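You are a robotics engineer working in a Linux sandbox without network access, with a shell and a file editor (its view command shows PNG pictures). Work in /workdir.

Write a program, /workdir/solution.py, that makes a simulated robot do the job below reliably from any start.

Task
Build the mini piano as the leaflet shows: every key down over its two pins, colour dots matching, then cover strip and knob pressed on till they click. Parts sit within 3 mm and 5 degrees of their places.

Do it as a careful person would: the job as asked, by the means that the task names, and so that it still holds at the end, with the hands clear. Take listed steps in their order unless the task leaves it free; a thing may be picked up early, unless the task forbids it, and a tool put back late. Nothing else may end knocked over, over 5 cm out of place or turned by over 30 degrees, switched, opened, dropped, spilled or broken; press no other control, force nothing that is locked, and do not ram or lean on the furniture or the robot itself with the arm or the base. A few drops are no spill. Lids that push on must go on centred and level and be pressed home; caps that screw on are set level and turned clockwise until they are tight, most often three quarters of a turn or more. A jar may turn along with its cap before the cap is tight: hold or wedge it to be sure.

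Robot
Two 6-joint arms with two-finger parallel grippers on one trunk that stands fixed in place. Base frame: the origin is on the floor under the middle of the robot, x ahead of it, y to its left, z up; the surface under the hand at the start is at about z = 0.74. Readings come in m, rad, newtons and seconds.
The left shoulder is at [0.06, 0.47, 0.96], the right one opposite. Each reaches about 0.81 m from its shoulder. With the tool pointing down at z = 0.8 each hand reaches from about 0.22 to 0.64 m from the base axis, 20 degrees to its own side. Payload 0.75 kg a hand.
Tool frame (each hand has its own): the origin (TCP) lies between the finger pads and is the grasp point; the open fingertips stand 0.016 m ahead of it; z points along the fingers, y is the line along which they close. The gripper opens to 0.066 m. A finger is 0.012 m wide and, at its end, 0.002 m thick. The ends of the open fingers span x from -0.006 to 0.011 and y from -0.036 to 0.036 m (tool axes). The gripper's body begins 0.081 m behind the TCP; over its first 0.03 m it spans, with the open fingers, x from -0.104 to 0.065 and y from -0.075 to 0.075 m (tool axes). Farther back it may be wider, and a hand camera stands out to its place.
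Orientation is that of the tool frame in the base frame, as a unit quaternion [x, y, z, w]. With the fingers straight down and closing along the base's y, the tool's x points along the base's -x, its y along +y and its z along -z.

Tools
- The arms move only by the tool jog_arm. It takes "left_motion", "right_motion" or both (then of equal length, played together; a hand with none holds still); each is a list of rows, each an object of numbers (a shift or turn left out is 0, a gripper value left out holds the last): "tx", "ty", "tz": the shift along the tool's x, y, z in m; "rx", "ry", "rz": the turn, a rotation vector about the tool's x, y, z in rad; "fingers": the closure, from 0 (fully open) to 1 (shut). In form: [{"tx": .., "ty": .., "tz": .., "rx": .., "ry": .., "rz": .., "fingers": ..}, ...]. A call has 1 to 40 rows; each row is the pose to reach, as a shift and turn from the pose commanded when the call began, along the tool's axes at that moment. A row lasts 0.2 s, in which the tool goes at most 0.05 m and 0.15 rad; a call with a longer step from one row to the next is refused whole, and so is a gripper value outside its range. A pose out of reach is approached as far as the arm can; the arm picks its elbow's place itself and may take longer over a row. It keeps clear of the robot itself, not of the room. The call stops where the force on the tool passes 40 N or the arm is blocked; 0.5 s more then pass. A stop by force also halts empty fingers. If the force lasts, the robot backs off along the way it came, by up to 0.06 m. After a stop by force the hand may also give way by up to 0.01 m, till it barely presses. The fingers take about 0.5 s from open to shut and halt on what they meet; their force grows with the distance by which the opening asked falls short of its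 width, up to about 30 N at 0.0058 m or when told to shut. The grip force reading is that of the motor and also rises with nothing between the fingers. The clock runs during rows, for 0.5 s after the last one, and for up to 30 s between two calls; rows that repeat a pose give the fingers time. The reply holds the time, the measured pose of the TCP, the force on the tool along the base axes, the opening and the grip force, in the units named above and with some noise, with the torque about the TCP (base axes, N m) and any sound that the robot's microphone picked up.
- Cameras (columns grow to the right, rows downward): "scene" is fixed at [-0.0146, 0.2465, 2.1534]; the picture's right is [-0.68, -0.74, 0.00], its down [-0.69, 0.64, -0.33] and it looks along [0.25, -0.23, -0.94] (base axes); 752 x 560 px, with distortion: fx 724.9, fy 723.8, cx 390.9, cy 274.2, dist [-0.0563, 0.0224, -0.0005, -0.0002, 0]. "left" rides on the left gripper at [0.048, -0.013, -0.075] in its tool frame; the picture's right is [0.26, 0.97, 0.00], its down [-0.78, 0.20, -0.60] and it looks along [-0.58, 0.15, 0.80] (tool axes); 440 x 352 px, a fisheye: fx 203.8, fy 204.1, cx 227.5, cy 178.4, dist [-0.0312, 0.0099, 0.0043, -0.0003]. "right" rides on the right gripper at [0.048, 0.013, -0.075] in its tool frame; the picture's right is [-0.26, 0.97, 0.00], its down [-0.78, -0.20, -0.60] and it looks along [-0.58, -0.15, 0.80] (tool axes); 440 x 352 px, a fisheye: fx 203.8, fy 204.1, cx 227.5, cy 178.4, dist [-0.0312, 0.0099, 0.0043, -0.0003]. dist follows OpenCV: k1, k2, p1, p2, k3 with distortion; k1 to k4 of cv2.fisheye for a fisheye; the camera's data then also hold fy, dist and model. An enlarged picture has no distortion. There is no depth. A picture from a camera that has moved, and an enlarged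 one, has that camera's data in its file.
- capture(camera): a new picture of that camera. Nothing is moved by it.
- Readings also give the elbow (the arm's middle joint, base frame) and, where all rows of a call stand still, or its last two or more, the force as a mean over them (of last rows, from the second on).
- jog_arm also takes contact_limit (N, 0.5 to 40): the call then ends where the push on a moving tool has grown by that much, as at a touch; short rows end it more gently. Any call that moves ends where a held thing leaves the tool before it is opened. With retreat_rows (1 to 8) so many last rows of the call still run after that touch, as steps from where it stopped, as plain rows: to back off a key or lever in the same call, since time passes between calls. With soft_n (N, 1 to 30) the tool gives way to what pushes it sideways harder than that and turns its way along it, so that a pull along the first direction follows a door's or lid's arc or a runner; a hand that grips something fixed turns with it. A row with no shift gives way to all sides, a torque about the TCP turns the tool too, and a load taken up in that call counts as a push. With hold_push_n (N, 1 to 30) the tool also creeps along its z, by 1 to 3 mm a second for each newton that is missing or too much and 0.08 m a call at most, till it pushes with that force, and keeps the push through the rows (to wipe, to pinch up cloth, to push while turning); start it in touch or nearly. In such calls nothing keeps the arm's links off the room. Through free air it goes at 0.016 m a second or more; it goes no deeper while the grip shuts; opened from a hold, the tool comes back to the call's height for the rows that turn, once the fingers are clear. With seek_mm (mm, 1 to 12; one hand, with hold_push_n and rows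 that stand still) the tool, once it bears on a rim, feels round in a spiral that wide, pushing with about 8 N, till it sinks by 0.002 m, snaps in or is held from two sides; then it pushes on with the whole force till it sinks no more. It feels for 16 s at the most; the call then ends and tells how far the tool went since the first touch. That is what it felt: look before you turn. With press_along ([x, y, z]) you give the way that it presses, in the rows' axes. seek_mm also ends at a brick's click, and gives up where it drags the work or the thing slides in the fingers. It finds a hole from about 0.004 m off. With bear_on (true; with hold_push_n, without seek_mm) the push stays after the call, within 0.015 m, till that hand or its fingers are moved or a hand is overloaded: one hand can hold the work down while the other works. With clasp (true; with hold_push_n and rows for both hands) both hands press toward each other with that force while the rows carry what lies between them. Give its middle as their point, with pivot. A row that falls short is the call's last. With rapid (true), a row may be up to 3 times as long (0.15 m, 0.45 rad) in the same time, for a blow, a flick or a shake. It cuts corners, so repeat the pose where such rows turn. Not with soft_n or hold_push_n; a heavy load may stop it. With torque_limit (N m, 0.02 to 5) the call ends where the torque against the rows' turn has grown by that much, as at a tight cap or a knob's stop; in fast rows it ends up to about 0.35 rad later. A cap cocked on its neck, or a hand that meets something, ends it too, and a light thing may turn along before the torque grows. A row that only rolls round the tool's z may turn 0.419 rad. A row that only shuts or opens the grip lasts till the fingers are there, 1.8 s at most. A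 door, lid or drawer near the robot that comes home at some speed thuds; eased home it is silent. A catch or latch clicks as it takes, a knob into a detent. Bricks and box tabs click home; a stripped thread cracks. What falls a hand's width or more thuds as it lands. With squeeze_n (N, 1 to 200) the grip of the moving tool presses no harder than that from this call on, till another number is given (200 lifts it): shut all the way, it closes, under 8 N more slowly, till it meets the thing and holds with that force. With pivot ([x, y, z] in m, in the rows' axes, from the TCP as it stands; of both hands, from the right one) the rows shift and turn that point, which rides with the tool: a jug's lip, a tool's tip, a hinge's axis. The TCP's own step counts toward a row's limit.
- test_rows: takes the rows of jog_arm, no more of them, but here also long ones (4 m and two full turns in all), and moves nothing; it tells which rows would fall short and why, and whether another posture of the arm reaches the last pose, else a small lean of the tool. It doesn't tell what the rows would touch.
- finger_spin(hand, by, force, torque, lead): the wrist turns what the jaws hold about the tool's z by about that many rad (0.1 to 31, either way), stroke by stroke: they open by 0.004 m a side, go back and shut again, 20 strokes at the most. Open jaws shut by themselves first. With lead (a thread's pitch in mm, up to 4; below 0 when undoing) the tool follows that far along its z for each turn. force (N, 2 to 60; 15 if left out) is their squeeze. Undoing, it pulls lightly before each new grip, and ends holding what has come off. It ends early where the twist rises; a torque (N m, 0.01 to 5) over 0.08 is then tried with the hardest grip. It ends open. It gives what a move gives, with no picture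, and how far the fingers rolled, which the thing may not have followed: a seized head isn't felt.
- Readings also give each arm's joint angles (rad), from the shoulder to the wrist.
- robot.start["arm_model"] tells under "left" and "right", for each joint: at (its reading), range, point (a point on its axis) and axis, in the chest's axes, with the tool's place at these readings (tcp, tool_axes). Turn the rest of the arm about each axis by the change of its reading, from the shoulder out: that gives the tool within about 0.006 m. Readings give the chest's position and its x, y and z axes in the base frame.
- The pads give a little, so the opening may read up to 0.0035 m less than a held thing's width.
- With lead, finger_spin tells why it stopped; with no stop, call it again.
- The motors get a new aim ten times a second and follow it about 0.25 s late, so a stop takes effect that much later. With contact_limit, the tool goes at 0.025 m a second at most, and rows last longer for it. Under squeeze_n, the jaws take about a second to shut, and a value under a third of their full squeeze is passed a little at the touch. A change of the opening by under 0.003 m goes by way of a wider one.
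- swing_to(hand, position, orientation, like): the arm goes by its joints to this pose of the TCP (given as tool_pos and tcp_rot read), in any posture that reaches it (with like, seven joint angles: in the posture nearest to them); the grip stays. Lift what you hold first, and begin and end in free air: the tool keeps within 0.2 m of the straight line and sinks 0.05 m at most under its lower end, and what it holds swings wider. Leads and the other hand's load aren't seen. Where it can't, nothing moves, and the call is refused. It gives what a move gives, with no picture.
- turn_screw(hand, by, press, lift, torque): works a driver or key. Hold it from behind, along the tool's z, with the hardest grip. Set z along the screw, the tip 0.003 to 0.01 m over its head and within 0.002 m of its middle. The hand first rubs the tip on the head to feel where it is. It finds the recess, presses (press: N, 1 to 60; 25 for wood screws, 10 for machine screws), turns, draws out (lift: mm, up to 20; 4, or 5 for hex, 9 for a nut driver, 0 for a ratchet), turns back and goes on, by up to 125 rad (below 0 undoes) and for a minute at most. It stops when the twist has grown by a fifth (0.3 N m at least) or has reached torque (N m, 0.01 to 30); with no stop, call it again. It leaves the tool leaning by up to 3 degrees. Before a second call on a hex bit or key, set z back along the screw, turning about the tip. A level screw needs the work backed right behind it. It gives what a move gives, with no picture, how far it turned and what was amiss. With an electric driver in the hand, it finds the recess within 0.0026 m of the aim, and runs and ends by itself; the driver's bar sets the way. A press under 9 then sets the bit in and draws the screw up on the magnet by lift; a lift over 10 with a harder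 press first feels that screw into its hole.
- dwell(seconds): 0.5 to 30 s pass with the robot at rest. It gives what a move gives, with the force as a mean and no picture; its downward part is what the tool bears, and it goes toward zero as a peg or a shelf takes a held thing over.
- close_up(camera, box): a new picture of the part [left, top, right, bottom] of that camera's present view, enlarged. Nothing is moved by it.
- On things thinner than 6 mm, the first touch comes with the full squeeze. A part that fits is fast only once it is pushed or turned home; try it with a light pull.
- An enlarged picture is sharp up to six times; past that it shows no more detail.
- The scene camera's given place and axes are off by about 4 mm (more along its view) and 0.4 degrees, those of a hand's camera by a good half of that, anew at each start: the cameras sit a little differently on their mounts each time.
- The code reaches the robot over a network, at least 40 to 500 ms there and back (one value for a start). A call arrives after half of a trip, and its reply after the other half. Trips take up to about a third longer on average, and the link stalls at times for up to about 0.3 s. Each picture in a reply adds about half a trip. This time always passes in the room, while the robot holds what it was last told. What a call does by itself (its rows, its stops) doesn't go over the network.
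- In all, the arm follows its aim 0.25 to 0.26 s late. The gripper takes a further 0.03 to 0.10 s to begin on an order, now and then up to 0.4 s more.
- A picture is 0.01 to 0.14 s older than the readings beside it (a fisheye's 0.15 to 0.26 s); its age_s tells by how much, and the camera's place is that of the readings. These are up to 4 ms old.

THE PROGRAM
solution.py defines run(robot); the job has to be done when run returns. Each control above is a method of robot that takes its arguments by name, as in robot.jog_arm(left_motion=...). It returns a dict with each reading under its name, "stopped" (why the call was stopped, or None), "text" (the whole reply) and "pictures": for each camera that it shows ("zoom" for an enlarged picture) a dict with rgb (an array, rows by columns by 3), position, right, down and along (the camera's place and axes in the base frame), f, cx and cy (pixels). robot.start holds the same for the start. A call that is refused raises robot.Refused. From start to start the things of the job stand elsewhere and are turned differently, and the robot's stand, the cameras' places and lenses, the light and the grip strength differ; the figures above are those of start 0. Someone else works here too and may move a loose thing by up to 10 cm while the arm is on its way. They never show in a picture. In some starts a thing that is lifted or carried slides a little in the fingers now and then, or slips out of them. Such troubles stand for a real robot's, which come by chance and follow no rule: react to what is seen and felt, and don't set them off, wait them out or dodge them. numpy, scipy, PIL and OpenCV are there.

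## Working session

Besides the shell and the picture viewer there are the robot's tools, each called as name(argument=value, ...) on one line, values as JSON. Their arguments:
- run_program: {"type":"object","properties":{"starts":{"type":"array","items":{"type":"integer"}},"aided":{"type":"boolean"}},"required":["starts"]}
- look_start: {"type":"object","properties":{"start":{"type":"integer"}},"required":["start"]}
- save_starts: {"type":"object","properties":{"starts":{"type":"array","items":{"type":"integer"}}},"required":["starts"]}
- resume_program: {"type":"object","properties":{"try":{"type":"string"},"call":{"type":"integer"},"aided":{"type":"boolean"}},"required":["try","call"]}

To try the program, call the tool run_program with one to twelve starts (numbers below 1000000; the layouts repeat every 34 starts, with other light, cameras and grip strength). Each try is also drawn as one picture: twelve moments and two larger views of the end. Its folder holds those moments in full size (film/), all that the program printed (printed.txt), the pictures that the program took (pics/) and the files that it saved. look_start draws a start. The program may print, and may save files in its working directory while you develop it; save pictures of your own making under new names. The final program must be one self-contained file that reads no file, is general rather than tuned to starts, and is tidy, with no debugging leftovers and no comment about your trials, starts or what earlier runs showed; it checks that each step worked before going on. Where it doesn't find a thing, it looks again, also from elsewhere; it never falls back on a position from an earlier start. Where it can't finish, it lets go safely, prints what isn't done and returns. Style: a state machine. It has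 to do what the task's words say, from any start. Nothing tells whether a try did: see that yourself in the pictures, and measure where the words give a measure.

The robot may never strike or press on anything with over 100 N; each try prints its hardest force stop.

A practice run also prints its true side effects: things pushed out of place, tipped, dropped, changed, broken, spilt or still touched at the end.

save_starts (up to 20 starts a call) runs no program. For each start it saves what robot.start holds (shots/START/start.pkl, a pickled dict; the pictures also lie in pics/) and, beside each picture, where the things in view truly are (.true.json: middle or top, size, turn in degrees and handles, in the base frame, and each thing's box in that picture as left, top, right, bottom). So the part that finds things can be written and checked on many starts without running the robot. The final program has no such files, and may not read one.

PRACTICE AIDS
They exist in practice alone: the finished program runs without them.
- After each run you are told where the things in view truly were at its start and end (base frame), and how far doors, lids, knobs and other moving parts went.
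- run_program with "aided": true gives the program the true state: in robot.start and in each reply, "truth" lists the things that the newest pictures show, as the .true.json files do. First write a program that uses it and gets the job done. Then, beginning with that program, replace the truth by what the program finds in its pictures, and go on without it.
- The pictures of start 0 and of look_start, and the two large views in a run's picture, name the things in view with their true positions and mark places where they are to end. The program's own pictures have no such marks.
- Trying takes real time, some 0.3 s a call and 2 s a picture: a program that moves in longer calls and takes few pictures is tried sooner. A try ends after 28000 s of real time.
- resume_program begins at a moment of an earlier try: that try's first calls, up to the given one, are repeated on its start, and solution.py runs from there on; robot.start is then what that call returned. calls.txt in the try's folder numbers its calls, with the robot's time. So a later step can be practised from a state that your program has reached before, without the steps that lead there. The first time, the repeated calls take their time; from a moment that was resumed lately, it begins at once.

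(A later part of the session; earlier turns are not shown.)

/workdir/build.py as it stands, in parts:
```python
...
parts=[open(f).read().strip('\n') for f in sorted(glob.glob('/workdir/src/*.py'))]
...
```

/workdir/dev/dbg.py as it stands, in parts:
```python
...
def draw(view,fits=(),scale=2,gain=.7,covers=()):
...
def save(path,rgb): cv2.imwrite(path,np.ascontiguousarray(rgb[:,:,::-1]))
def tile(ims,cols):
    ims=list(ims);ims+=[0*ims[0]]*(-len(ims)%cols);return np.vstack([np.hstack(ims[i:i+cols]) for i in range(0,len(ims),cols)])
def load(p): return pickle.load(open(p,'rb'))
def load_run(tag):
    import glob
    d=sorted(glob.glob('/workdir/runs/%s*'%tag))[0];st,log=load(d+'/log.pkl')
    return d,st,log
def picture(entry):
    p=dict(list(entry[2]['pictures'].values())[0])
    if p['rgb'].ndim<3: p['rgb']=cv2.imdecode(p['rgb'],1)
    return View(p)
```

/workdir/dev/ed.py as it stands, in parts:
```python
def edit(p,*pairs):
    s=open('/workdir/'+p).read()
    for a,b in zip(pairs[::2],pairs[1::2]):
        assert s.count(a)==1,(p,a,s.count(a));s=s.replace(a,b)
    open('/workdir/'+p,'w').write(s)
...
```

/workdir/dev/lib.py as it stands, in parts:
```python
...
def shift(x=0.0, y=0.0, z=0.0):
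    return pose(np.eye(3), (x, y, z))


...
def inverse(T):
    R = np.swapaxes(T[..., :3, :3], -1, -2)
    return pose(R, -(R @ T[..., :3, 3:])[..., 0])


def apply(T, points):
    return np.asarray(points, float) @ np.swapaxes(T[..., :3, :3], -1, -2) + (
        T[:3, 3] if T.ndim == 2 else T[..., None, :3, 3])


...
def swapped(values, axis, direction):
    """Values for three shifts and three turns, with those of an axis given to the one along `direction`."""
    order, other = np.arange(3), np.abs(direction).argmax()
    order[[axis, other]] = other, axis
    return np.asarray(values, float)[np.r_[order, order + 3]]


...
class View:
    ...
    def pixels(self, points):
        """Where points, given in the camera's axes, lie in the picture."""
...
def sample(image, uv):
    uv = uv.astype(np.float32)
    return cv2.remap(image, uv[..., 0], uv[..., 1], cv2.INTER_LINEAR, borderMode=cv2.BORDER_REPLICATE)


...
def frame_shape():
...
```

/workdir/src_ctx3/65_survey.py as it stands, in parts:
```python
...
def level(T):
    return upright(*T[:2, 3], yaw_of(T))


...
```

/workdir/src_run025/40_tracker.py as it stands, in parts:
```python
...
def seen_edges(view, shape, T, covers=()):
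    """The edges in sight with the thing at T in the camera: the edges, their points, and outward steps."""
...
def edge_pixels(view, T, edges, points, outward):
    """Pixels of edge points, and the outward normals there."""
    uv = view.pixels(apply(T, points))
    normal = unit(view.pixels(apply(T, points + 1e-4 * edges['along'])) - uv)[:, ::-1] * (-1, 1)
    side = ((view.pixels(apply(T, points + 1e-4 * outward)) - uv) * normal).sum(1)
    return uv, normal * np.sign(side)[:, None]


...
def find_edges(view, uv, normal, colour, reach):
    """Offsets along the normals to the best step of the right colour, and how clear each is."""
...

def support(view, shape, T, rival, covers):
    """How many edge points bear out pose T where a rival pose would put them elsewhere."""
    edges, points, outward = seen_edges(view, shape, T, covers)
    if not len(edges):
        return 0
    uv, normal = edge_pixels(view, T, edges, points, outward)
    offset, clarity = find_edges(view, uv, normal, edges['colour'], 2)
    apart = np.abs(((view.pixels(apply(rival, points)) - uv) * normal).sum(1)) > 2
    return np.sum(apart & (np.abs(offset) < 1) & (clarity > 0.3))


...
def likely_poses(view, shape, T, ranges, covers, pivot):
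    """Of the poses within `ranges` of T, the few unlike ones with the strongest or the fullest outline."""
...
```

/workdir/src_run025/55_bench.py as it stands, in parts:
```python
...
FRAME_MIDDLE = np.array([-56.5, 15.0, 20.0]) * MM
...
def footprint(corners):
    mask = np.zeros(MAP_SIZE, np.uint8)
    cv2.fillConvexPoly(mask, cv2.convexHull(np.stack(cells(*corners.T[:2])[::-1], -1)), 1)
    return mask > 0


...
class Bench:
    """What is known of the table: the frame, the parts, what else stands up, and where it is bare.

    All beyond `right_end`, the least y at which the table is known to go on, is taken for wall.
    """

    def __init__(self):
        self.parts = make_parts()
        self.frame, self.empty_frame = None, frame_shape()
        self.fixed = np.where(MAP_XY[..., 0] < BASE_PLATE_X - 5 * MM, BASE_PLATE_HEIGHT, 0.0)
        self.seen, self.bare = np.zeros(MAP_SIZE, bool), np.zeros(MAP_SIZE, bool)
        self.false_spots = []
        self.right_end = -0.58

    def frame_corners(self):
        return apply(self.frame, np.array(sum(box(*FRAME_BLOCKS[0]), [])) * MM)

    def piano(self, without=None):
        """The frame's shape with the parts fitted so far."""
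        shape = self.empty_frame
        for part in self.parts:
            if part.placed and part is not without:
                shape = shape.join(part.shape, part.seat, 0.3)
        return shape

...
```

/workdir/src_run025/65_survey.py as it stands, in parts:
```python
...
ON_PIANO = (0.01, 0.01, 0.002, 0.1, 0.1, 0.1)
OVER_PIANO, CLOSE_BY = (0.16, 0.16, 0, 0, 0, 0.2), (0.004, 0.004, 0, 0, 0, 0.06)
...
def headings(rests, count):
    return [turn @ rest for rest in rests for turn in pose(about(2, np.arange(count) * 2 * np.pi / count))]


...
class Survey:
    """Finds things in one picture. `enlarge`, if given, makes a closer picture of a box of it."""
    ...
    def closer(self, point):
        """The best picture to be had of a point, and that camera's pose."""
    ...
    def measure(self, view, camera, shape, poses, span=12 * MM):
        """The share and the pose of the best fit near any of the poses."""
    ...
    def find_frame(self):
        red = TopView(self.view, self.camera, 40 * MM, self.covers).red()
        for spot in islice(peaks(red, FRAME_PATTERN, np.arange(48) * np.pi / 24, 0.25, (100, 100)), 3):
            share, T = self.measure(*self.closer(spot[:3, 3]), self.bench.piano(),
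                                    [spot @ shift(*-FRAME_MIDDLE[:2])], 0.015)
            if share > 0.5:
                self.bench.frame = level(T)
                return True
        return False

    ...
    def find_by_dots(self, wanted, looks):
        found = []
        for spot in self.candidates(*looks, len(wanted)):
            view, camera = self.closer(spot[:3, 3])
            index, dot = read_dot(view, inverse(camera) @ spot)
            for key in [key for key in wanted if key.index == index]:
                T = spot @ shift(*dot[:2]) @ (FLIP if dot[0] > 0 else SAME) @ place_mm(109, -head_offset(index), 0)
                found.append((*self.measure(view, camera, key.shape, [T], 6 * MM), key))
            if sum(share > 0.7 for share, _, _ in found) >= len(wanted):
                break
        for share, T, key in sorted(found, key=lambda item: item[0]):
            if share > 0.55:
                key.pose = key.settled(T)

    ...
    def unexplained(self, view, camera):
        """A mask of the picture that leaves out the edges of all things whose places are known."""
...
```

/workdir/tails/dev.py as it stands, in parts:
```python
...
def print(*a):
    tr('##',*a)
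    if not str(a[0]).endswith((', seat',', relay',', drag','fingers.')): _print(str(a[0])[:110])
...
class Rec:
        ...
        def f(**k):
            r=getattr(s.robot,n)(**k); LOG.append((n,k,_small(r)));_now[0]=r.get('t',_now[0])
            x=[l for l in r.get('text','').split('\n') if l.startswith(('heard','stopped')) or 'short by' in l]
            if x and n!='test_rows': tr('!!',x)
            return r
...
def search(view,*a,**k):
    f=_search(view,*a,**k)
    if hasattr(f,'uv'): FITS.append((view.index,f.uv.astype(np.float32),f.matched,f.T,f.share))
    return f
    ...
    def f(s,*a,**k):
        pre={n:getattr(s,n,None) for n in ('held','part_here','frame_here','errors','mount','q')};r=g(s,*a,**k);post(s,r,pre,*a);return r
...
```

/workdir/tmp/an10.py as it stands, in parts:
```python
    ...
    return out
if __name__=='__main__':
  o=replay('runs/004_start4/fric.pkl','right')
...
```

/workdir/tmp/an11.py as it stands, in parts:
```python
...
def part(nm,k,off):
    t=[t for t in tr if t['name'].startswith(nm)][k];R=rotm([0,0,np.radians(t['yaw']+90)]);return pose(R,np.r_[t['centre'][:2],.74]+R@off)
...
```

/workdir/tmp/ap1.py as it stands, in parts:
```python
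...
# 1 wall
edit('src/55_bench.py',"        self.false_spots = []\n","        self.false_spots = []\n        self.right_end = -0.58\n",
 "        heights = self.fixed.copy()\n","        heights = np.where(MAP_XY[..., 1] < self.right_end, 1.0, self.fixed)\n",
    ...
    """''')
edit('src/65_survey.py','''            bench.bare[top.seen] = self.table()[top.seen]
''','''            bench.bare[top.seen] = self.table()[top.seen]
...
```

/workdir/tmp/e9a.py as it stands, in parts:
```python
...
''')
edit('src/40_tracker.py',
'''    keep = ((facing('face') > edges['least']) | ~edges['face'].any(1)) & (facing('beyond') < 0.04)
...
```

run_program(starts=[4,105,119,135])

```text
start 4: the program ran to its end; ended at 717 s after 334 calls; force stops 0; side effects: none; picture: runs/026_start4/film.png
truly, at the start (base frame, m): red-dot piano key middle [0.378, 0.11, 0.748], turned -91.0 degrees; orange-dot piano key middle [0.525, -0.488, 0.748], turned -89.0 degrees; yellow-dot piano key middle [0.601, 0.184, 0.748], turned 97.0 degrees; green-dot piano key middle [0.367, 0.181, 0.748], turned -75.0 degrees; teal-dot piano key middle [0.559, -0.331, 0.748], turned -99.0 degrees; blue-dot piano key middle [0.43, 0.041, 0.748], turned -100.0 degrees; purple-dot piano key middle [0.604, 0.115, 0.748], turned -109.0 degrees; pink-dot piano key middle [0.31, -0.352, 0.748], turned 170.0 degrees; black piano key middle [0.386, 0.265, 0.753], turned -87.0 degrees; black piano key middle [0.622, -0.103, 0.753], turned -172.0 degrees; black piano key middle [0.6, 0.289, 0.753], turned -81.0 degrees; black piano key middle [0.378, -0.544, 0.753], turned -104.0 degrees; black piano key middle [0.42, -0.336, 0.753], turned -8.0 degrees; cover strip middle [0.318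, -0.122, 0.749], turned -95.0 degrees; volume knob middle [0.663, -0.242, 0.749], turned -80.0 degrees; piano frame middle [0.463, -0.132, 0.768], turned -90.0 degrees
truly, at the end (base frame, m): red-dot piano key middle [0.378, 0.11, 0.748], turned -91.0 degrees; orange-dot piano key middle [0.525, -0.488, 0.748], turned -89.0 degrees; yellow-dot piano key middle [0.601, 0.184, 0.748], turned 97.0 degrees; green-dot piano key middle [0.367, 0.181, 0.748], turned -75.0 degrees; teal-dot piano key middle [0.559, -0.331, 0.748], turned -99.0 degrees; blue-dot piano key middle [0.43, 0.041, 0.748], turned -100.0 degrees; purple-dot piano key middle [0.604, 0.115, 0.748], turned -109.0 degrees; pink-dot piano key middle [0.31, -0.352, 0.748], turned 170.0 degrees; black piano key middle [0.485, -0.102, 0.774], turned -91.0 degrees; black piano key middle [0.472, -0.134, 0.772], turned -109.0 degrees; black piano key middle [0.485, -0.073, 0.773], turned -90.0 degrees; black piano key middle [0.485, -0.17, 0.773], turned -90.0 degrees; black piano key middle [0.485, -0.197, 0.773], turned -90.0 degrees; cover strip middle [0.318, -0.122, 0.749], turned -95.0 degrees; volume knob middle [0.663, -0.242, 0.749], turned -80.0 degrees; brown mailer right front ear middle [0.322, 0.51, 0.741], turned to -0.0 degrees (shut 90.0, open 0.0)
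truly, parts that move: brown mailer right front ear turns from 90 (shut) to 0 (open) degrees: -0 at the start, -0 to -0 on the way, -0 at the end
Trouble in lower: the black key does not go over its pins
Not fitted: black key, black key, red key, orange key, yellow key, green key, teal key, blue key, purple key, 
t 717 cpu 82 calls 334 mem 332

start 105: the program ran to its end; ended at 1596 s after 824 calls; force stops 0; side effects: none; picture: runs/026_start105/film.png
truly, at the start (base frame, m): red-dot piano key middle [0.404, 0.162, 0.748], turned -94.0 degrees; orange-dot piano key middle [0.512, -0.361, 0.748], turned 97.0 degrees; yellow-dot piano key middle [0.443, 0.247, 0.748], turned -99.0 degrees; green-dot piano key middle [0.588, 0.286, 0.748], turned -31.0 degrees; teal-dot piano key middle [0.445, -0.479, 0.748], turned 140.0 degrees; blue-dot piano key middle [0.415, 0.096, 0.748], turned -85.0 degrees; purple-dot piano key middle [0.608, 0.185, 0.748], turned -86.0 degrees; pink-dot piano key middle [0.349, -0.365, 0.748], turned -87.0 degrees; black piano key middle [0.288, 0.168, 0.753], turned 164.0 degrees; black piano key middle [0.617, 0.081, 0.753], turned 18.0 degrees; black piano key middle [0.618, -0.019, 0.753], turned -123.0 degrees; black piano key middle [0.33, -0.249, 0.753], turned -29.0 degrees; black piano key middle [0.618, -0.166, 0.753], turned -8.0 degrees; cover strip middle [0.305, -0.06, 0.749], turned -89.0 degrees; volume knob middle [0.564, -0.287, 0.749], turned 142.0 degrees; piano frame middle [0.463, -0.082, 0.768], turned -90.0 degrees
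truly, at the end (base frame, m): red-dot piano key middle [0.463, -0.015, 0.768], turned -90.0 degrees; orange-dot piano key middle [0.463, -0.038, 0.768], turned -90.0 degrees; yellow-dot piano key middle [0.464, -0.061, 0.768], turned -90.0 degrees; green-dot piano key middle [0.463, -0.085, 0.768], turned -90.0 degrees; teal-dot piano key middle [0.464, -0.109, 0.768], turned -90.0 degrees; blue-dot piano key middle [0.464, -0.132, 0.768], turned -90.0 degrees; purple-dot piano key middle [0.464, -0.156, 0.768], turned -90.0 degrees; pink-dot piano key middle [0.484, -0.298, 0.807], turned 0.0 degrees; black piano key middle [0.484, -0.024, 0.773], turned -90.0 degrees; black piano key middle [0.484, -0.052, 0.773], turned -89.0 degrees; black piano key middle [0.484, -0.093, 0.773], turned -91.0 degrees; black piano key middle [0.485, -0.147, 0.773], turned -91.0 degrees; black piano key middle [0.484, -0.12, 0.773], turned -90.0 degrees; cover strip middle [0.305, -0.06, 0.749], turned -89.0 degrees; volume knob middle [0.564, -0.287, 0.749], turned 142.0 degrees; brown mailer right front ear middle [0.322, 0.56, 0.741], turned to -0.0 degrees (shut 90.0, open 0.0)
truly, parts that move: brown mailer right front ear turns from 90 (shut) to 0 (open) degrees: -0 at the start, -0 to -0 on the way, -0 at the end
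Trouble in lower: a pose is out of the left arm's reach
Trouble in grasp: the pink key is not under the hand
Trouble in grasp: the pink key is not under the hand
Not fitted: pink key, cover strip, knob.
t 1596 cpu 291 calls 824 mem 389

start 119: the program ran to its end; ended at 496 s after 227 calls; force stops 0; side effects: none; picture: runs/026_start119/film.png
truly, at the start (base frame, m): red-dot piano key middle [0.342, 0.163, 0.748], turned -83.0 degrees; orange-dot piano key middle [0.609, -0.284, 0.748], turned -82.0 degrees; yellow-dot piano key middle [0.674, 0.232, 0.748], turned 171.0 degrees; green-dot piano key middle [0.345, 0.254, 0.748], turned -103.0 degrees; teal-dot piano key middle [0.369, -0.405, 0.748], turned 81.0 degrees; blue-dot piano key middle [0.437, 0.082, 0.748], turned -95.0 degrees; purple-dot piano key middle [0.517, 0.318, 0.748], turned -25.0 degrees; pink-dot piano key middle [0.356, -0.34, 0.748], turned -90.0 degrees; black piano key middle [0.361, 0.312, 0.753], turned 88.0 degrees; black piano key middle [0.611, 0.078, 0.753], turned -33.0 degrees; black piano key middle [0.533, 0.184, 0.753], turned -32.0 degrees; black piano key middle [0.464, -0.297, 0.753], turned 89.0 degrees; black piano key middle [0.571, -0.353, 0.753], turned 67.0 degrees; cover strip middle [0.317, -0.052, 0.749], turned 91.0 degrees; volume knob middle [0.589, -0.441, 0.749], turned -99.0 degrees; piano frame middle [0.463, -0.082, 0.768], turned -90.0 degrees
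truly, at the end (base frame, m): red-dot piano key middle [0.342, 0.163, 0.748], turned -83.0 degrees; orange-dot piano key middle [0.609, -0.284, 0.748], turned -82.0 degrees; yellow-dot piano key middle [0.674, 0.232, 0.748], turned 171.0 degrees; green-dot piano key middle [0.345, 0.254, 0.748], turned -103.0 degrees; teal-dot piano key middle [0.369, -0.405, 0.748], turned 81.0 degrees; blue-dot piano key middle [0.437, 0.082, 0.748], turned -95.0 degrees; purple-dot piano key middle [0.517, 0.318, 0.748], turned -25.0 degrees; pink-dot piano key middle [0.356, -0.34, 0.748], turned -90.0 degrees; black piano key middle [0.484, -0.024, 0.773], turned -90.0 degrees; black piano key middle [0.487, -0.041, 0.8], turned -129.0 degrees; black piano key middle [0.484, -0.053, 0.773], turned -90.0 degrees; black piano key middle [0.484, -0.121, 0.773], turned -90.0 degrees; black piano key middle [0.456, -0.171, 0.768], turned 10.0 degrees; cover strip middle [0.317, -0.052, 0.749], turned 91.0 degrees; volume knob middle [0.589, -0.441, 0.749], turned -99.0 degrees; brown mailer right front ear middle [0.322, 0.56, 0.741], turned to -0.0 degrees (shut 90.0, open 0.0)
truly, parts that move: brown mailer right front ear turns from 90 (shut) to 0 (open) degrees: -0 at the start, -0 to -0 on the way, -0 at the end
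Not fitted: black key, black key, red key, orange key, yellow key, green key, teal key, blue key, purple key, 
t 496 cpu 65 calls 227 mem 324

start 135: the program ran to its end; ended at 700 s after 321 calls; force stops 0; side effects: none; picture: runs/026_start135/film.png
truly, at the start (base frame, m): red-dot piano key middle [0.346, 0.066, 0.748], turned -75.0 degrees; orange-dot piano key middle [0.619, -0.428, 0.748], turned -97.0 degrees; yellow-dot piano key middle [0.518, 0.203, 0.748], turned 12.0 degrees; green-dot piano key middle [0.45, 0.197, 0.748], turned 0.0 degrees; teal-dot piano key middle [0.354, -0.498, 0.748], turned -125.0 degrees; blue-dot piano key middle [0.345, -0.012, 0.748], turned -92.0 degrees; purple-dot piano key middle [0.607, 0.053, 0.748], turned -99.0 degrees; pink-dot piano key middle [0.322, -0.266, 0.748], turned -10.0 degrees; black piano key middle [0.307, -0.097, 0.753], turned 168.0 degrees; black piano key middle [0.571, -0.017, 0.753], turned -98.0 degrees; black piano key middle [0.632, 0.141, 0.753], turned -122.0 degrees; black piano key middle [0.469, -0.353, 0.753], turned -100.0 degrees; black piano key middle [0.484, -0.415, 0.753], turned 96.0 degrees; cover strip middle [0.599, -0.188, 0.749], turned 98.0 degrees; volume knob middle [0.562, -0.358, 0.749], turned -142.0 degrees; memory stick box middle [0.335, 0.265, 0.748], turned -8.0 degrees
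truly, at the end (base frame, m): red-dot piano key middle [0.346, 0.066, 0.748], turned -75.0 degrees; orange-dot piano key middle [0.619, -0.428, 0.748], turned -97.0 degrees; yellow-dot piano key middle [0.518, 0.203, 0.748], turned 12.0 degrees; green-dot piano key middle [0.45, 0.197, 0.748], turned 0.0 degrees; teal-dot piano key middle [0.354, -0.498, 0.748], turned -125.0 degrees; blue-dot piano key middle [0.345, -0.012, 0.748], turned -92.0 degrees; purple-dot piano key middle [0.607, 0.053, 0.748], turned -99.0 degrees; pink-dot piano key middle [0.322, -0.266, 0.748], turned -10.0 degrees; black piano key middle [0.484, -0.194, 0.773], turned -90.0 degrees; black piano key middle [0.571, -0.196, 0.783], turned -86.0 degrees; black piano key middle [0.485, -0.124, 0.773], turned -90.0 degrees; black piano key middle [0.465, -0.174, 0.766], turned 78.0 degrees; black piano key middle [0.484, -0.247, 0.773], turned -90.0 degrees; cover strip middle [0.599, -0.188, 0.749], turned 98.0 degrees; volume knob middle [0.562, -0.358, 0.749], turned -142.0 degrees; brown mailer right front ear middle [0.322, 0.46, 0.741], turned to -0.0 degrees (shut 90.0, open 0.0)
truly, parts that move: brown mailer right front ear turns from 90 (shut) to 0 (open) degrees: -0 at the start, -0 to -0 on the way, -0 at the end
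Trouble in grasp: the fingers missed the black key
Trouble in grasp: the black key is not under the hand
Trouble in grasp: the black key is not under the hand
Not fitted: black key, black key, black key, red key, orange key, yellow key, green key, teal key, blue key, p
t 700 cpu 189 calls 321 mem 329
```

```bash
cd /workdir; for d in runs/026_*; do echo "== $d"; grep -E '##|!!|CRASH|@@ drop|on piano|inspected' $d/trace.txt | sed -E 's/ ## / /; s/ arm,//; s/ key:/:/; s/ [0-9]+s / /; s/  +/ /g' | cut -c1-130 ; done
```

```text
== runs/026_start105
[29] black: left seat
[48] The black key has slid in the fingers.
[62] The black key has slid in the fingers.
[62] Trouble in lower: a pose is out of the left arm's reach
[82] black: right seat
[112] black: right seat
[142] black: right seat
[168] black: left relay
[187] black: right seat
[221] black: left relay
[240] black: right seat
[271] red: left seat
[292] orange: right seat
[308] @@ drop orange key [-35.2 73.7 90.6] -0.50
[323] on piano 0.73 (array([-24.6, 74.1, 23.8]), array([0., 0., 1.]), np.float64(-0.48304658690317204))
[325] inspected False (array([-32.1, 74.3, 47.8]), array([ 0.2, 0.4, 10. ]))
[325] orange: right seat
[356] yellow: left relay
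[378] yellow: right seat
[401] teal: right seat
[425] pink: right seat
[439] @@ drop pink key [ -8.6 -114.1 86.9] -0.38
[454] on piano 0.57 (array([-104.9, -55.2, 24.7]), array([-0.1, -1. , 0.1]), np.float64(2.7824297339074873))
[456] inspected False (array([-112.7, -51.7, 47.8]), array([-3.1, -9.5, -0.1]))
[456] pink: right relay
[458] pink: right relay
[464] Trouble in grasp: the pink key is not under the hand
[478] on piano 0.59 (array([ -5.3, -100.3, 45.5]), array([ 0.2, -0. , -1. ]), np.float64(-0.3622126960985587))
[480] inspected False (array([ -9.9, -103.8, 52.5]), array([ 2.6, 0.2, -9.7]))
[480] pink: right relay
[489] The pink key has slid in the fingers.
[506] on piano 0.79 (array([-111.8, -52.6, 35. ]), array([-0. , 0.1, -1. ]), np.float64(2.7558960649605773))
[508] inspected False (array([-111.3, -53. , 40.1]), array([-2.6, -1.8, -9.5]))
[508] pink: right relay
[526] pink: right relay
[543] pink: right relay
[551] Trouble in grasp: the pink key is not under the hand
[565] on piano 0.35 None
[576] on piano 0.35 None
[576] green: left relay
[596] green: right seat
[619] The green key has slid in the fingers.
[627] blue: left relay
[645] blue: right seat
[659] !! ['heard: thud']
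[662] @@ drop blue key [-39.2 -24.3 90.2] -0.54
[682] on piano 0.82 (array([-92.6, 12.4, 34.7]), array([0.2, 0. , 1. ]), np.float64(-0.13455903678312914))
[683] on piano 0.35 None
[694] on piano 0.35 None
[696] inspected False (array([-94.2, 12.1, 42. ]), array([ 2. , -0.3, 9.8]))
[696] blue: right seat
[735] purple: left relay
[757] purple: right seat
[809] on piano 0.35 None
[820] on piano 0.35 None
[823] Not fitted: pink key, cover strip, knob.
== runs/026_start119
[29] black: left seat
[65] black: right seat
[91] black: right seat
[106] @@ drop black key [-18.7 -48.2 82.6] 0.69
[117] on piano 0.77 (array([-113.7, -11.4, 28. ]), array([ 0. , -1. , -0.1]), np.float64(1.575603750791078))
[119] inspected False (array([-112.8, -11.3, 6. ]), array([ 0., -10., -0.]))
[119] black: left relay
[142] black: right seat
[154] The black key has slid in the fingers.
[172] black: left relay
[193] black: right seat
[210] @@ drop black key [-12.5 24. 86.8] -0.78
[221] on piano 0.66 (array([-140.2, -15. , 24. ]), array([-0. , -1. , 0.1]), np.float64(-1.5692966501978785))
[223] inspected False (array([-139.5, -15. , 6. ]), array([ 0., -10., -0.]))
[226] Not fitted: black key, black key, red key, orange key, yellow key, green key, teal key, blue key, purple key, pink key, cove
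== runs/026_start135
[51] black: right seat
[75] black: right seat
[90] @@ drop black key [-23.2 38. 83.2] 0.44
[101] on piano 0.76 (array([-3.8, 89.7, 47. ]), array([ 0., -0., -1.]), np.float64(0.0022610714016301037))
[103] inspected False (array([-12.3, 90.2, 65.2]), array([-1.1, 0. , -9.9]))
[103] black: right seat
[118] @@ drop black key [ -1. -50.1 78.7] 0.00
[129] on piano 0.72 (array([-144.6, -12.8, 25.4]), array([-0., 1., 0.]), np.float64(1.5686221420570314))
[131] inspected False (array([-144.4, -12.8, 6. ]), array([ 0., 10., 0.]))
[140] black: left relay
[162] black: right seat
[178] @@ drop black key [19.3 4.4 83.9] 0.06
[189] on piano 0.68 (array([-144.6, 10.5, 25.6]), array([ 0., -1., 0.]), np.float64(-1.5720039513622814))
[191] inspected False (array([-144.4, 10.5, 6. ]), array([ 0., -10., -0.]))
[191] black: right relay
[194] black: right relay
[196] black: right relay
[203] Trouble in grasp: the fingers missed the black key
[213] on piano 0.76 (array([-3.8, 89.6, 47. ]), array([ 0., -0., -1.]), np.float64(0.0006792516142410038))
[215] inspected False (array([-13.1, 90.1, 61.3]), array([ 1.5, 2.2, -9.6]))
[215] black: right relay
[221] Trouble in grasp: the black key is not under the hand
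[231] on piano 0.76 (array([-3.8, 89.7, 47.1]), array([ 0., -0., -1.]), np.float64(0.0019974230218257677))
[233] inspected False (array([-12.6, 88. , 65.9]), array([-1.1, -1.7, -9.8]))
[233] black: right relay
[239] Trouble in grasp: the black key is not under the hand
[249] on piano 0.70 (array([-66.7, 89.4, 46.8]), array([-0., -0., -1.]), np.float64(-3.139418353924595))
[251] inspected False (array([-70.6, 88.6, 57.1]), array([ 0.8, -1. , -9.9]))
[251] black: right relay
[260] on piano 0.62 (array([81.3, 2.4, 17.8]), array([-0.1, -0. , 1. ]), np.float64(0.0714481290773943))
[262] inspected False (array([81.4, 2.4, 0. ]), array([ 0., 0., 10.]))
[262] black: right relay
[271] on piano 0.56 (array([-129.4, -95. , 25.4]), array([-0., -1., 0.]), np.float64(3.137621020947181))
[273] inspected False (array([-129.4, -95.2, 6. ]), array([ 0., -10., -0.]))
[273] black: left relay
[286] The black key has slid in the fingers.
[292] black: right seat
[320] Not fitted: black key, black key, black key, red key, orange key, yellow key, green key, teal key, blue key, purple key, pin
== runs/026_start4
[49] black: right seat
[77] black: right seat
[109] black: left relay
[128] black: right seat
[156] The black key has slid in the fingers.
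[166] The black key has slid in the fingers.
[192] Trouble in lower: the black key does not go over its pins
[202] black: right seat
[230] black: left relay
[248] black: right seat
[267] @@ drop black key [-0.1 44. 78.6] -0.00
[278] on piano 0.77 (array([-139.5, -85.3, 24.9]), array([ 0. , -1. , 0.1]), np.float64(-1.5781792057443615))
[280] inspected False (array([-138.9, -85.4, 6. ]), array([ 0., -10., -0.]))
[280] black: right relay
[299] black: right seat
[314] !! ['heard: thud']
[317] @@ drop black key [-24.2 -25. 81.6] -0.68
[328] on piano 0.77 (array([-73. , 44.4, 46.9]), array([-0., 0., -1.]), np.float64(3.133864870088547))
[330] inspected False (array([-73. , 44.5, 27. ]), array([ 0., 0., -10.]))
[333] Not fitted: black key, black key, red key, orange key, yellow key, green key, teal key, blue key, purple key, pink key, cove
```

```bash
cd /workdir; cat tmp/show.py; cat > tmp/v.py <<'EOF'
import sys; sys.path.insert(0,'/workdir/dev')
from dbg import *
ims=[]
for tag,ks in (('026_start4',(0,1)),('026_start119',(0,1)),('026_start135',(0,2))):
    d,st,log=load_run(tag);sn=load(d+'/snap.pkl')
    for k in ks:
        v=picture(log[sn[k][1]]);im=draw(v,[],1,.6)[90:470,170:590];ims.append(im)
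save('tmp/a.png',tile(ims,3))
EOF
python3 tmp/v.py
```

```text
import sys; sys.path.insert(0,'/workdir/dev')
from dbg import *
d,st,log=load_run(sys.argv[1]);F=load(d+'/fits.pkl');cols=int(sys.argv[2]);scale=float(sys.argv[3]);ims=[]
for a in sys.argv[4:]:
    i=int(a.strip('r'));v=picture(log[i]);fs=[]
    for k,uv,m,T,sh in F:
        if k==i and 'r' not in a: fs.append(type('f',(),dict(uv=uv,matched=m)))
    im=draw(v,fs[-3:],scale*440/v.size[0]);im=cv2.copyMakeBorder(im,0,max(0,round(352*scale)-im.shape[0]),0,0,0)[:round(352*scale),:round(440*scale)];cv2.putText(im,a,(4,18),0,.6,(255,255,0),2);ims.append(im)
save('/workdir/tmp/a.png',tile(ims,cols))
```

View /workdir/tmp/a.png

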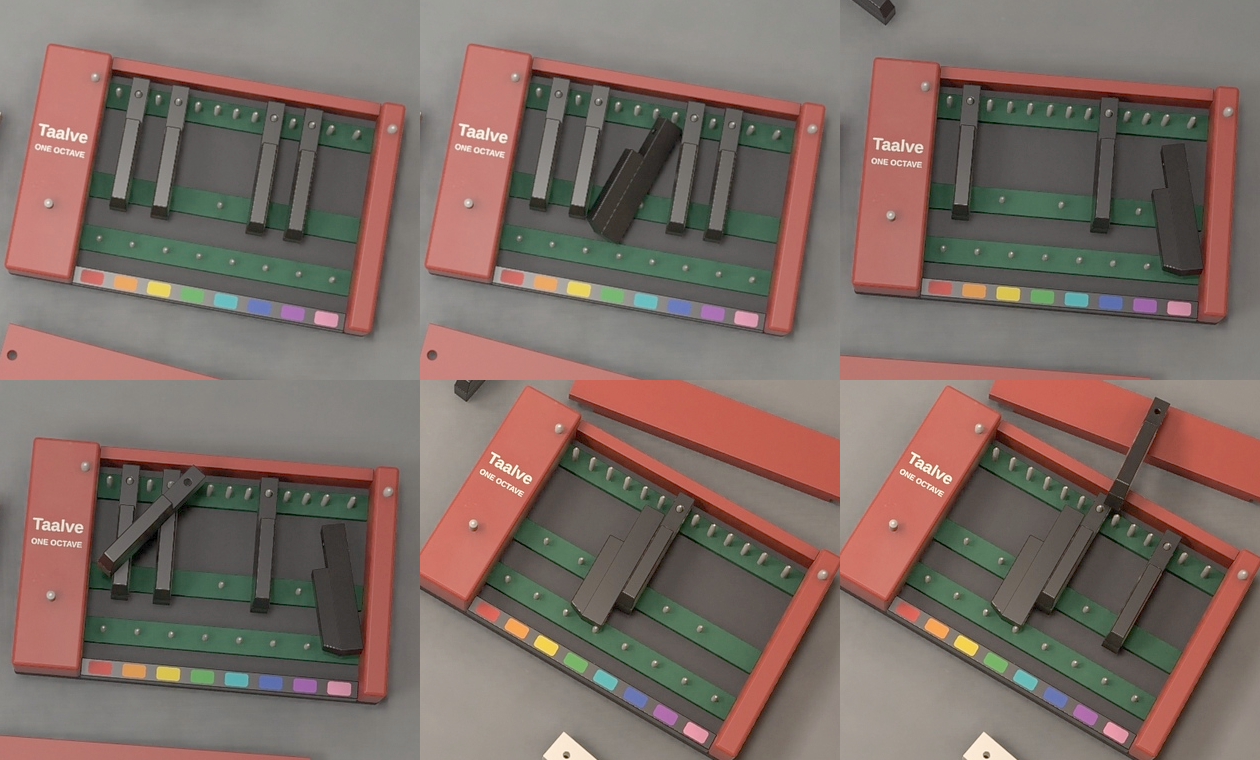

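```bash
cd /workdir; cat > tmp/e.py <<'EOF'
import sys; sys.path.insert(0,'/workdir/dev')
from ed import *
edit('src/40_tracker.py','''def support(view, shape, T, rival, covers):
    """How many edge points bear out pose T where a rival pose would put them elsewhere."""
    edges, points, outward = seen_edges(view, shape, T, covers)
    if not len(edges):
        return 0
    uv, normal = edge_pixels(view, T, edges, points, outward)
    offset, clarity = find_edges(view, uv, normal, edges['colour'], 2)
    apart = np.abs(((view.pixels(apply(rival, points)) - uv) * normal).sum(1)) > 2
    return np.sum(apart & (np.abs(offset) < 1) & (clarity > 0.3))
''','''def borne_out(view, T, seen, within=1.0):
    """For each of the edge points, whether the picture has such an edge there."""
    offset, clarity = find_edges(view, *edge_pixels(view, T, *seen), seen[0]['colour'], 2 * within)
    return (np.abs(offset) < within) & (clarity > 0.3)


def support(view, shape, T, rival, covers):
    """How many edge points bear out pose T where a rival pose would put them elsewhere."""
    edges, points, outward = seen = seen_edges(view, shape, T, covers)
    if not len(edges):
        return 0
    uv, normal = edge_pixels(view, T, edges, points, outward)
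    apart = np.abs(((view.pixels(apply(rival, points)) - uv) * normal).sum(1)) > 2
    return np.sum(apart & borne_out(view, T, seen))
''')
edit('src/55_bench.py',"self.frame, self.empty_frame = None, frame_shape()","self.frame, self.empty_frame, self.first_sight = None, frame_shape(), None",
"is taken for wall.\n","is taken for wall.\n    `first_sight` is a picture of the empty frame, with the frame's pose in that camera.\n")
edit('src/65_survey.py',"                self.bench.frame = level(T)\n","                self.bench.frame = level(T)\n                self.bench.first_sight = self.bench.first_sight or (view, inverse(camera) @ T)\n",
'''            share, T = self.measure(*self.closer(spot[:3, 3]), self.bench.piano(),
                                    [spot @ shift(*-FRAME_MIDDLE[:2])], 0.015)
''','''            view, camera = self.closer(spot[:3, 3])
            share, T = self.measure(view, camera, self.bench.piano(), [spot @ shift(*-FRAME_MIDDLE[:2])], 0.015)
''')
EOF
python3 tmp/e.py; python3 build.py tails/dev.py
cat > tmp/g.py <<'EOF'
import sys,time; sys.path.insert(0,'/workdir/dev')
from dbg import *
ims=[]
def cases():
  for tag,ks in (('026_start4',(0,1)),('026_start119',(0,1)),('026_start135',(0,2)),('026_start105',(0,1,2,3,6,8))):
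    d,st,log=load_run(tag);sn=load(d+'/snap.pkl')
    i0=[i for i,e in enumerate(log) if e[0]=='capture' and e[1]['camera']=='scene'][0]
    for k in ks:
        B=Bench();v=picture(log[i0]);S=Survey(B,v,v.T,[],lambda b:picture(log[i0+1]));assert S.find_frame()
        vi,ci,B.frame,pl,pi=sn[k]
        for p,x in zip(B.parts,pl): p.placed=x
        v=picture(log[vi]);c=picture(log[ci]);yield tag,k,Survey(B,v,v.T,[],lambda b:c),c,B.parts[pi]
def find(self,part):
        bench, middle = self.bench, self.bench.frame @ shift(*FRAME_MIDDLE)
        view, camera = self.closer(middle[:3, 3])
        old,Told=bench.first_sight;back=Told@inverse(self.measure(view,camera,bench.piano(),[bench.frame])[1])@camera
        novel, on_frame, out = self.unexplained(view, camera), footprint(bench.frame_corners()), []
        for T in middle @ headings(part.rests[[0, 2, 4]] if isinstance(part, Knob) else part.rests[:4], 12):
            far, near, spread = (swapped(ranges, 2, T[2, :3]) for ranges in (OVER_PIANO, CLOSE_BY, ON_PIANO))
            for guess in likely_poses(self.view, part.shape, inverse(self.camera) @ T, far, (), part.middle):
                guess = self.camera @ guess
                if (footprint(apply(guess, part.corners)) & on_frame).any():
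                    fit = search(view, part.shape, inverse(camera) @ guess, near, spread)
                    if fit.share>.3:
                        seen=seen_edges(view,part.shape,fit.T)
                        new=borne_out(view,fit.T,seen)&~borne_out(old,back@fit.T,seen,2)
                        out.append((np.mean(new*sample(novel,view.pixels(apply(fit.T,seen[1]))[None])[0]),fit))
        return sorted(out,key=lambda o:-o[0])
if __name__=='__main__':
  for tag,k,S,c,p in cases():
    o=find(S,p);print(tag,k,p.name,['%.2f/%.2f'%(s,f.share) for s,f in o[:4]],(c.T@o[0][1].T)[2,:3])
    im=draw(c,[f for s,f in o[:1]],1,.6)[90:470,170:590];ims.append(cv2.resize(im,None,fx=.8,fy=.8))
  save('tmp/a.png',tile(ims,4))
EOF
OMP_NUM_THREADS=1 python3 tmp/g.py
```

```text
026_start4 0 black key ['0.56/0.66', '0.35/0.52', '0.35/0.76', '0.33/0.67'] [ 0.  0. -1.]
026_start4 1 black key ['0.74/0.80', '0.68/0.80', '0.64/0.82', '0.59/0.67'] [ 0.  0. -1.]
026_start119 0 black key ['0.29/0.51', '0.24/0.77', '0.15/0.34', '0.15/0.46'] [ 0. -0. -1.]
026_start119 1 black key ['0.37/0.67', '0.36/0.70', '0.35/0.63', '0.34/0.62'] [-0. -0. -1.]
026_start135 0 black key ['0.37/0.82', '0.37/0.79', '0.37/0.82', '0.36/0.81'] [0. 1. 0.]
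026_start135 2 black key ['0.75/0.83', '0.69/0.76', '0.63/0.68', '0.60/0.72'] [ 0. -0. -1.]
026_start105 0 orange key ['0.67/0.93', '0.67/0.93', '0.67/0.94', '0.67/0.93'] [0.1 0.  1. ]
026_start105 1 pink key ['0.55/0.61', '0.54/0.61', '0.54/0.65', '0.54/0.65'] [0.1 1.  0.1]
026_start105 2 pink key ['0.55/0.61', '0.55/0.65', '0.53/0.61', '0.49/0.61'] [0.1 1.  0.1]
026_start105 3 pink key ['0.74/0.94', '0.72/0.91', '0.71/0.93', '0.69/0.90'] [0.3 0.1 1. ]
026_start105 6 blue key ['0.85/0.98', '0.85/0.98', '0.74/0.86', '0.41/0.57'] [0.2 0.  1. ]
026_start105 8 pink key ['0.30/0.37', '0.16/0.56', '0.15/0.48', '0.06/0.47'] [-0.1  0.   1. ]
```

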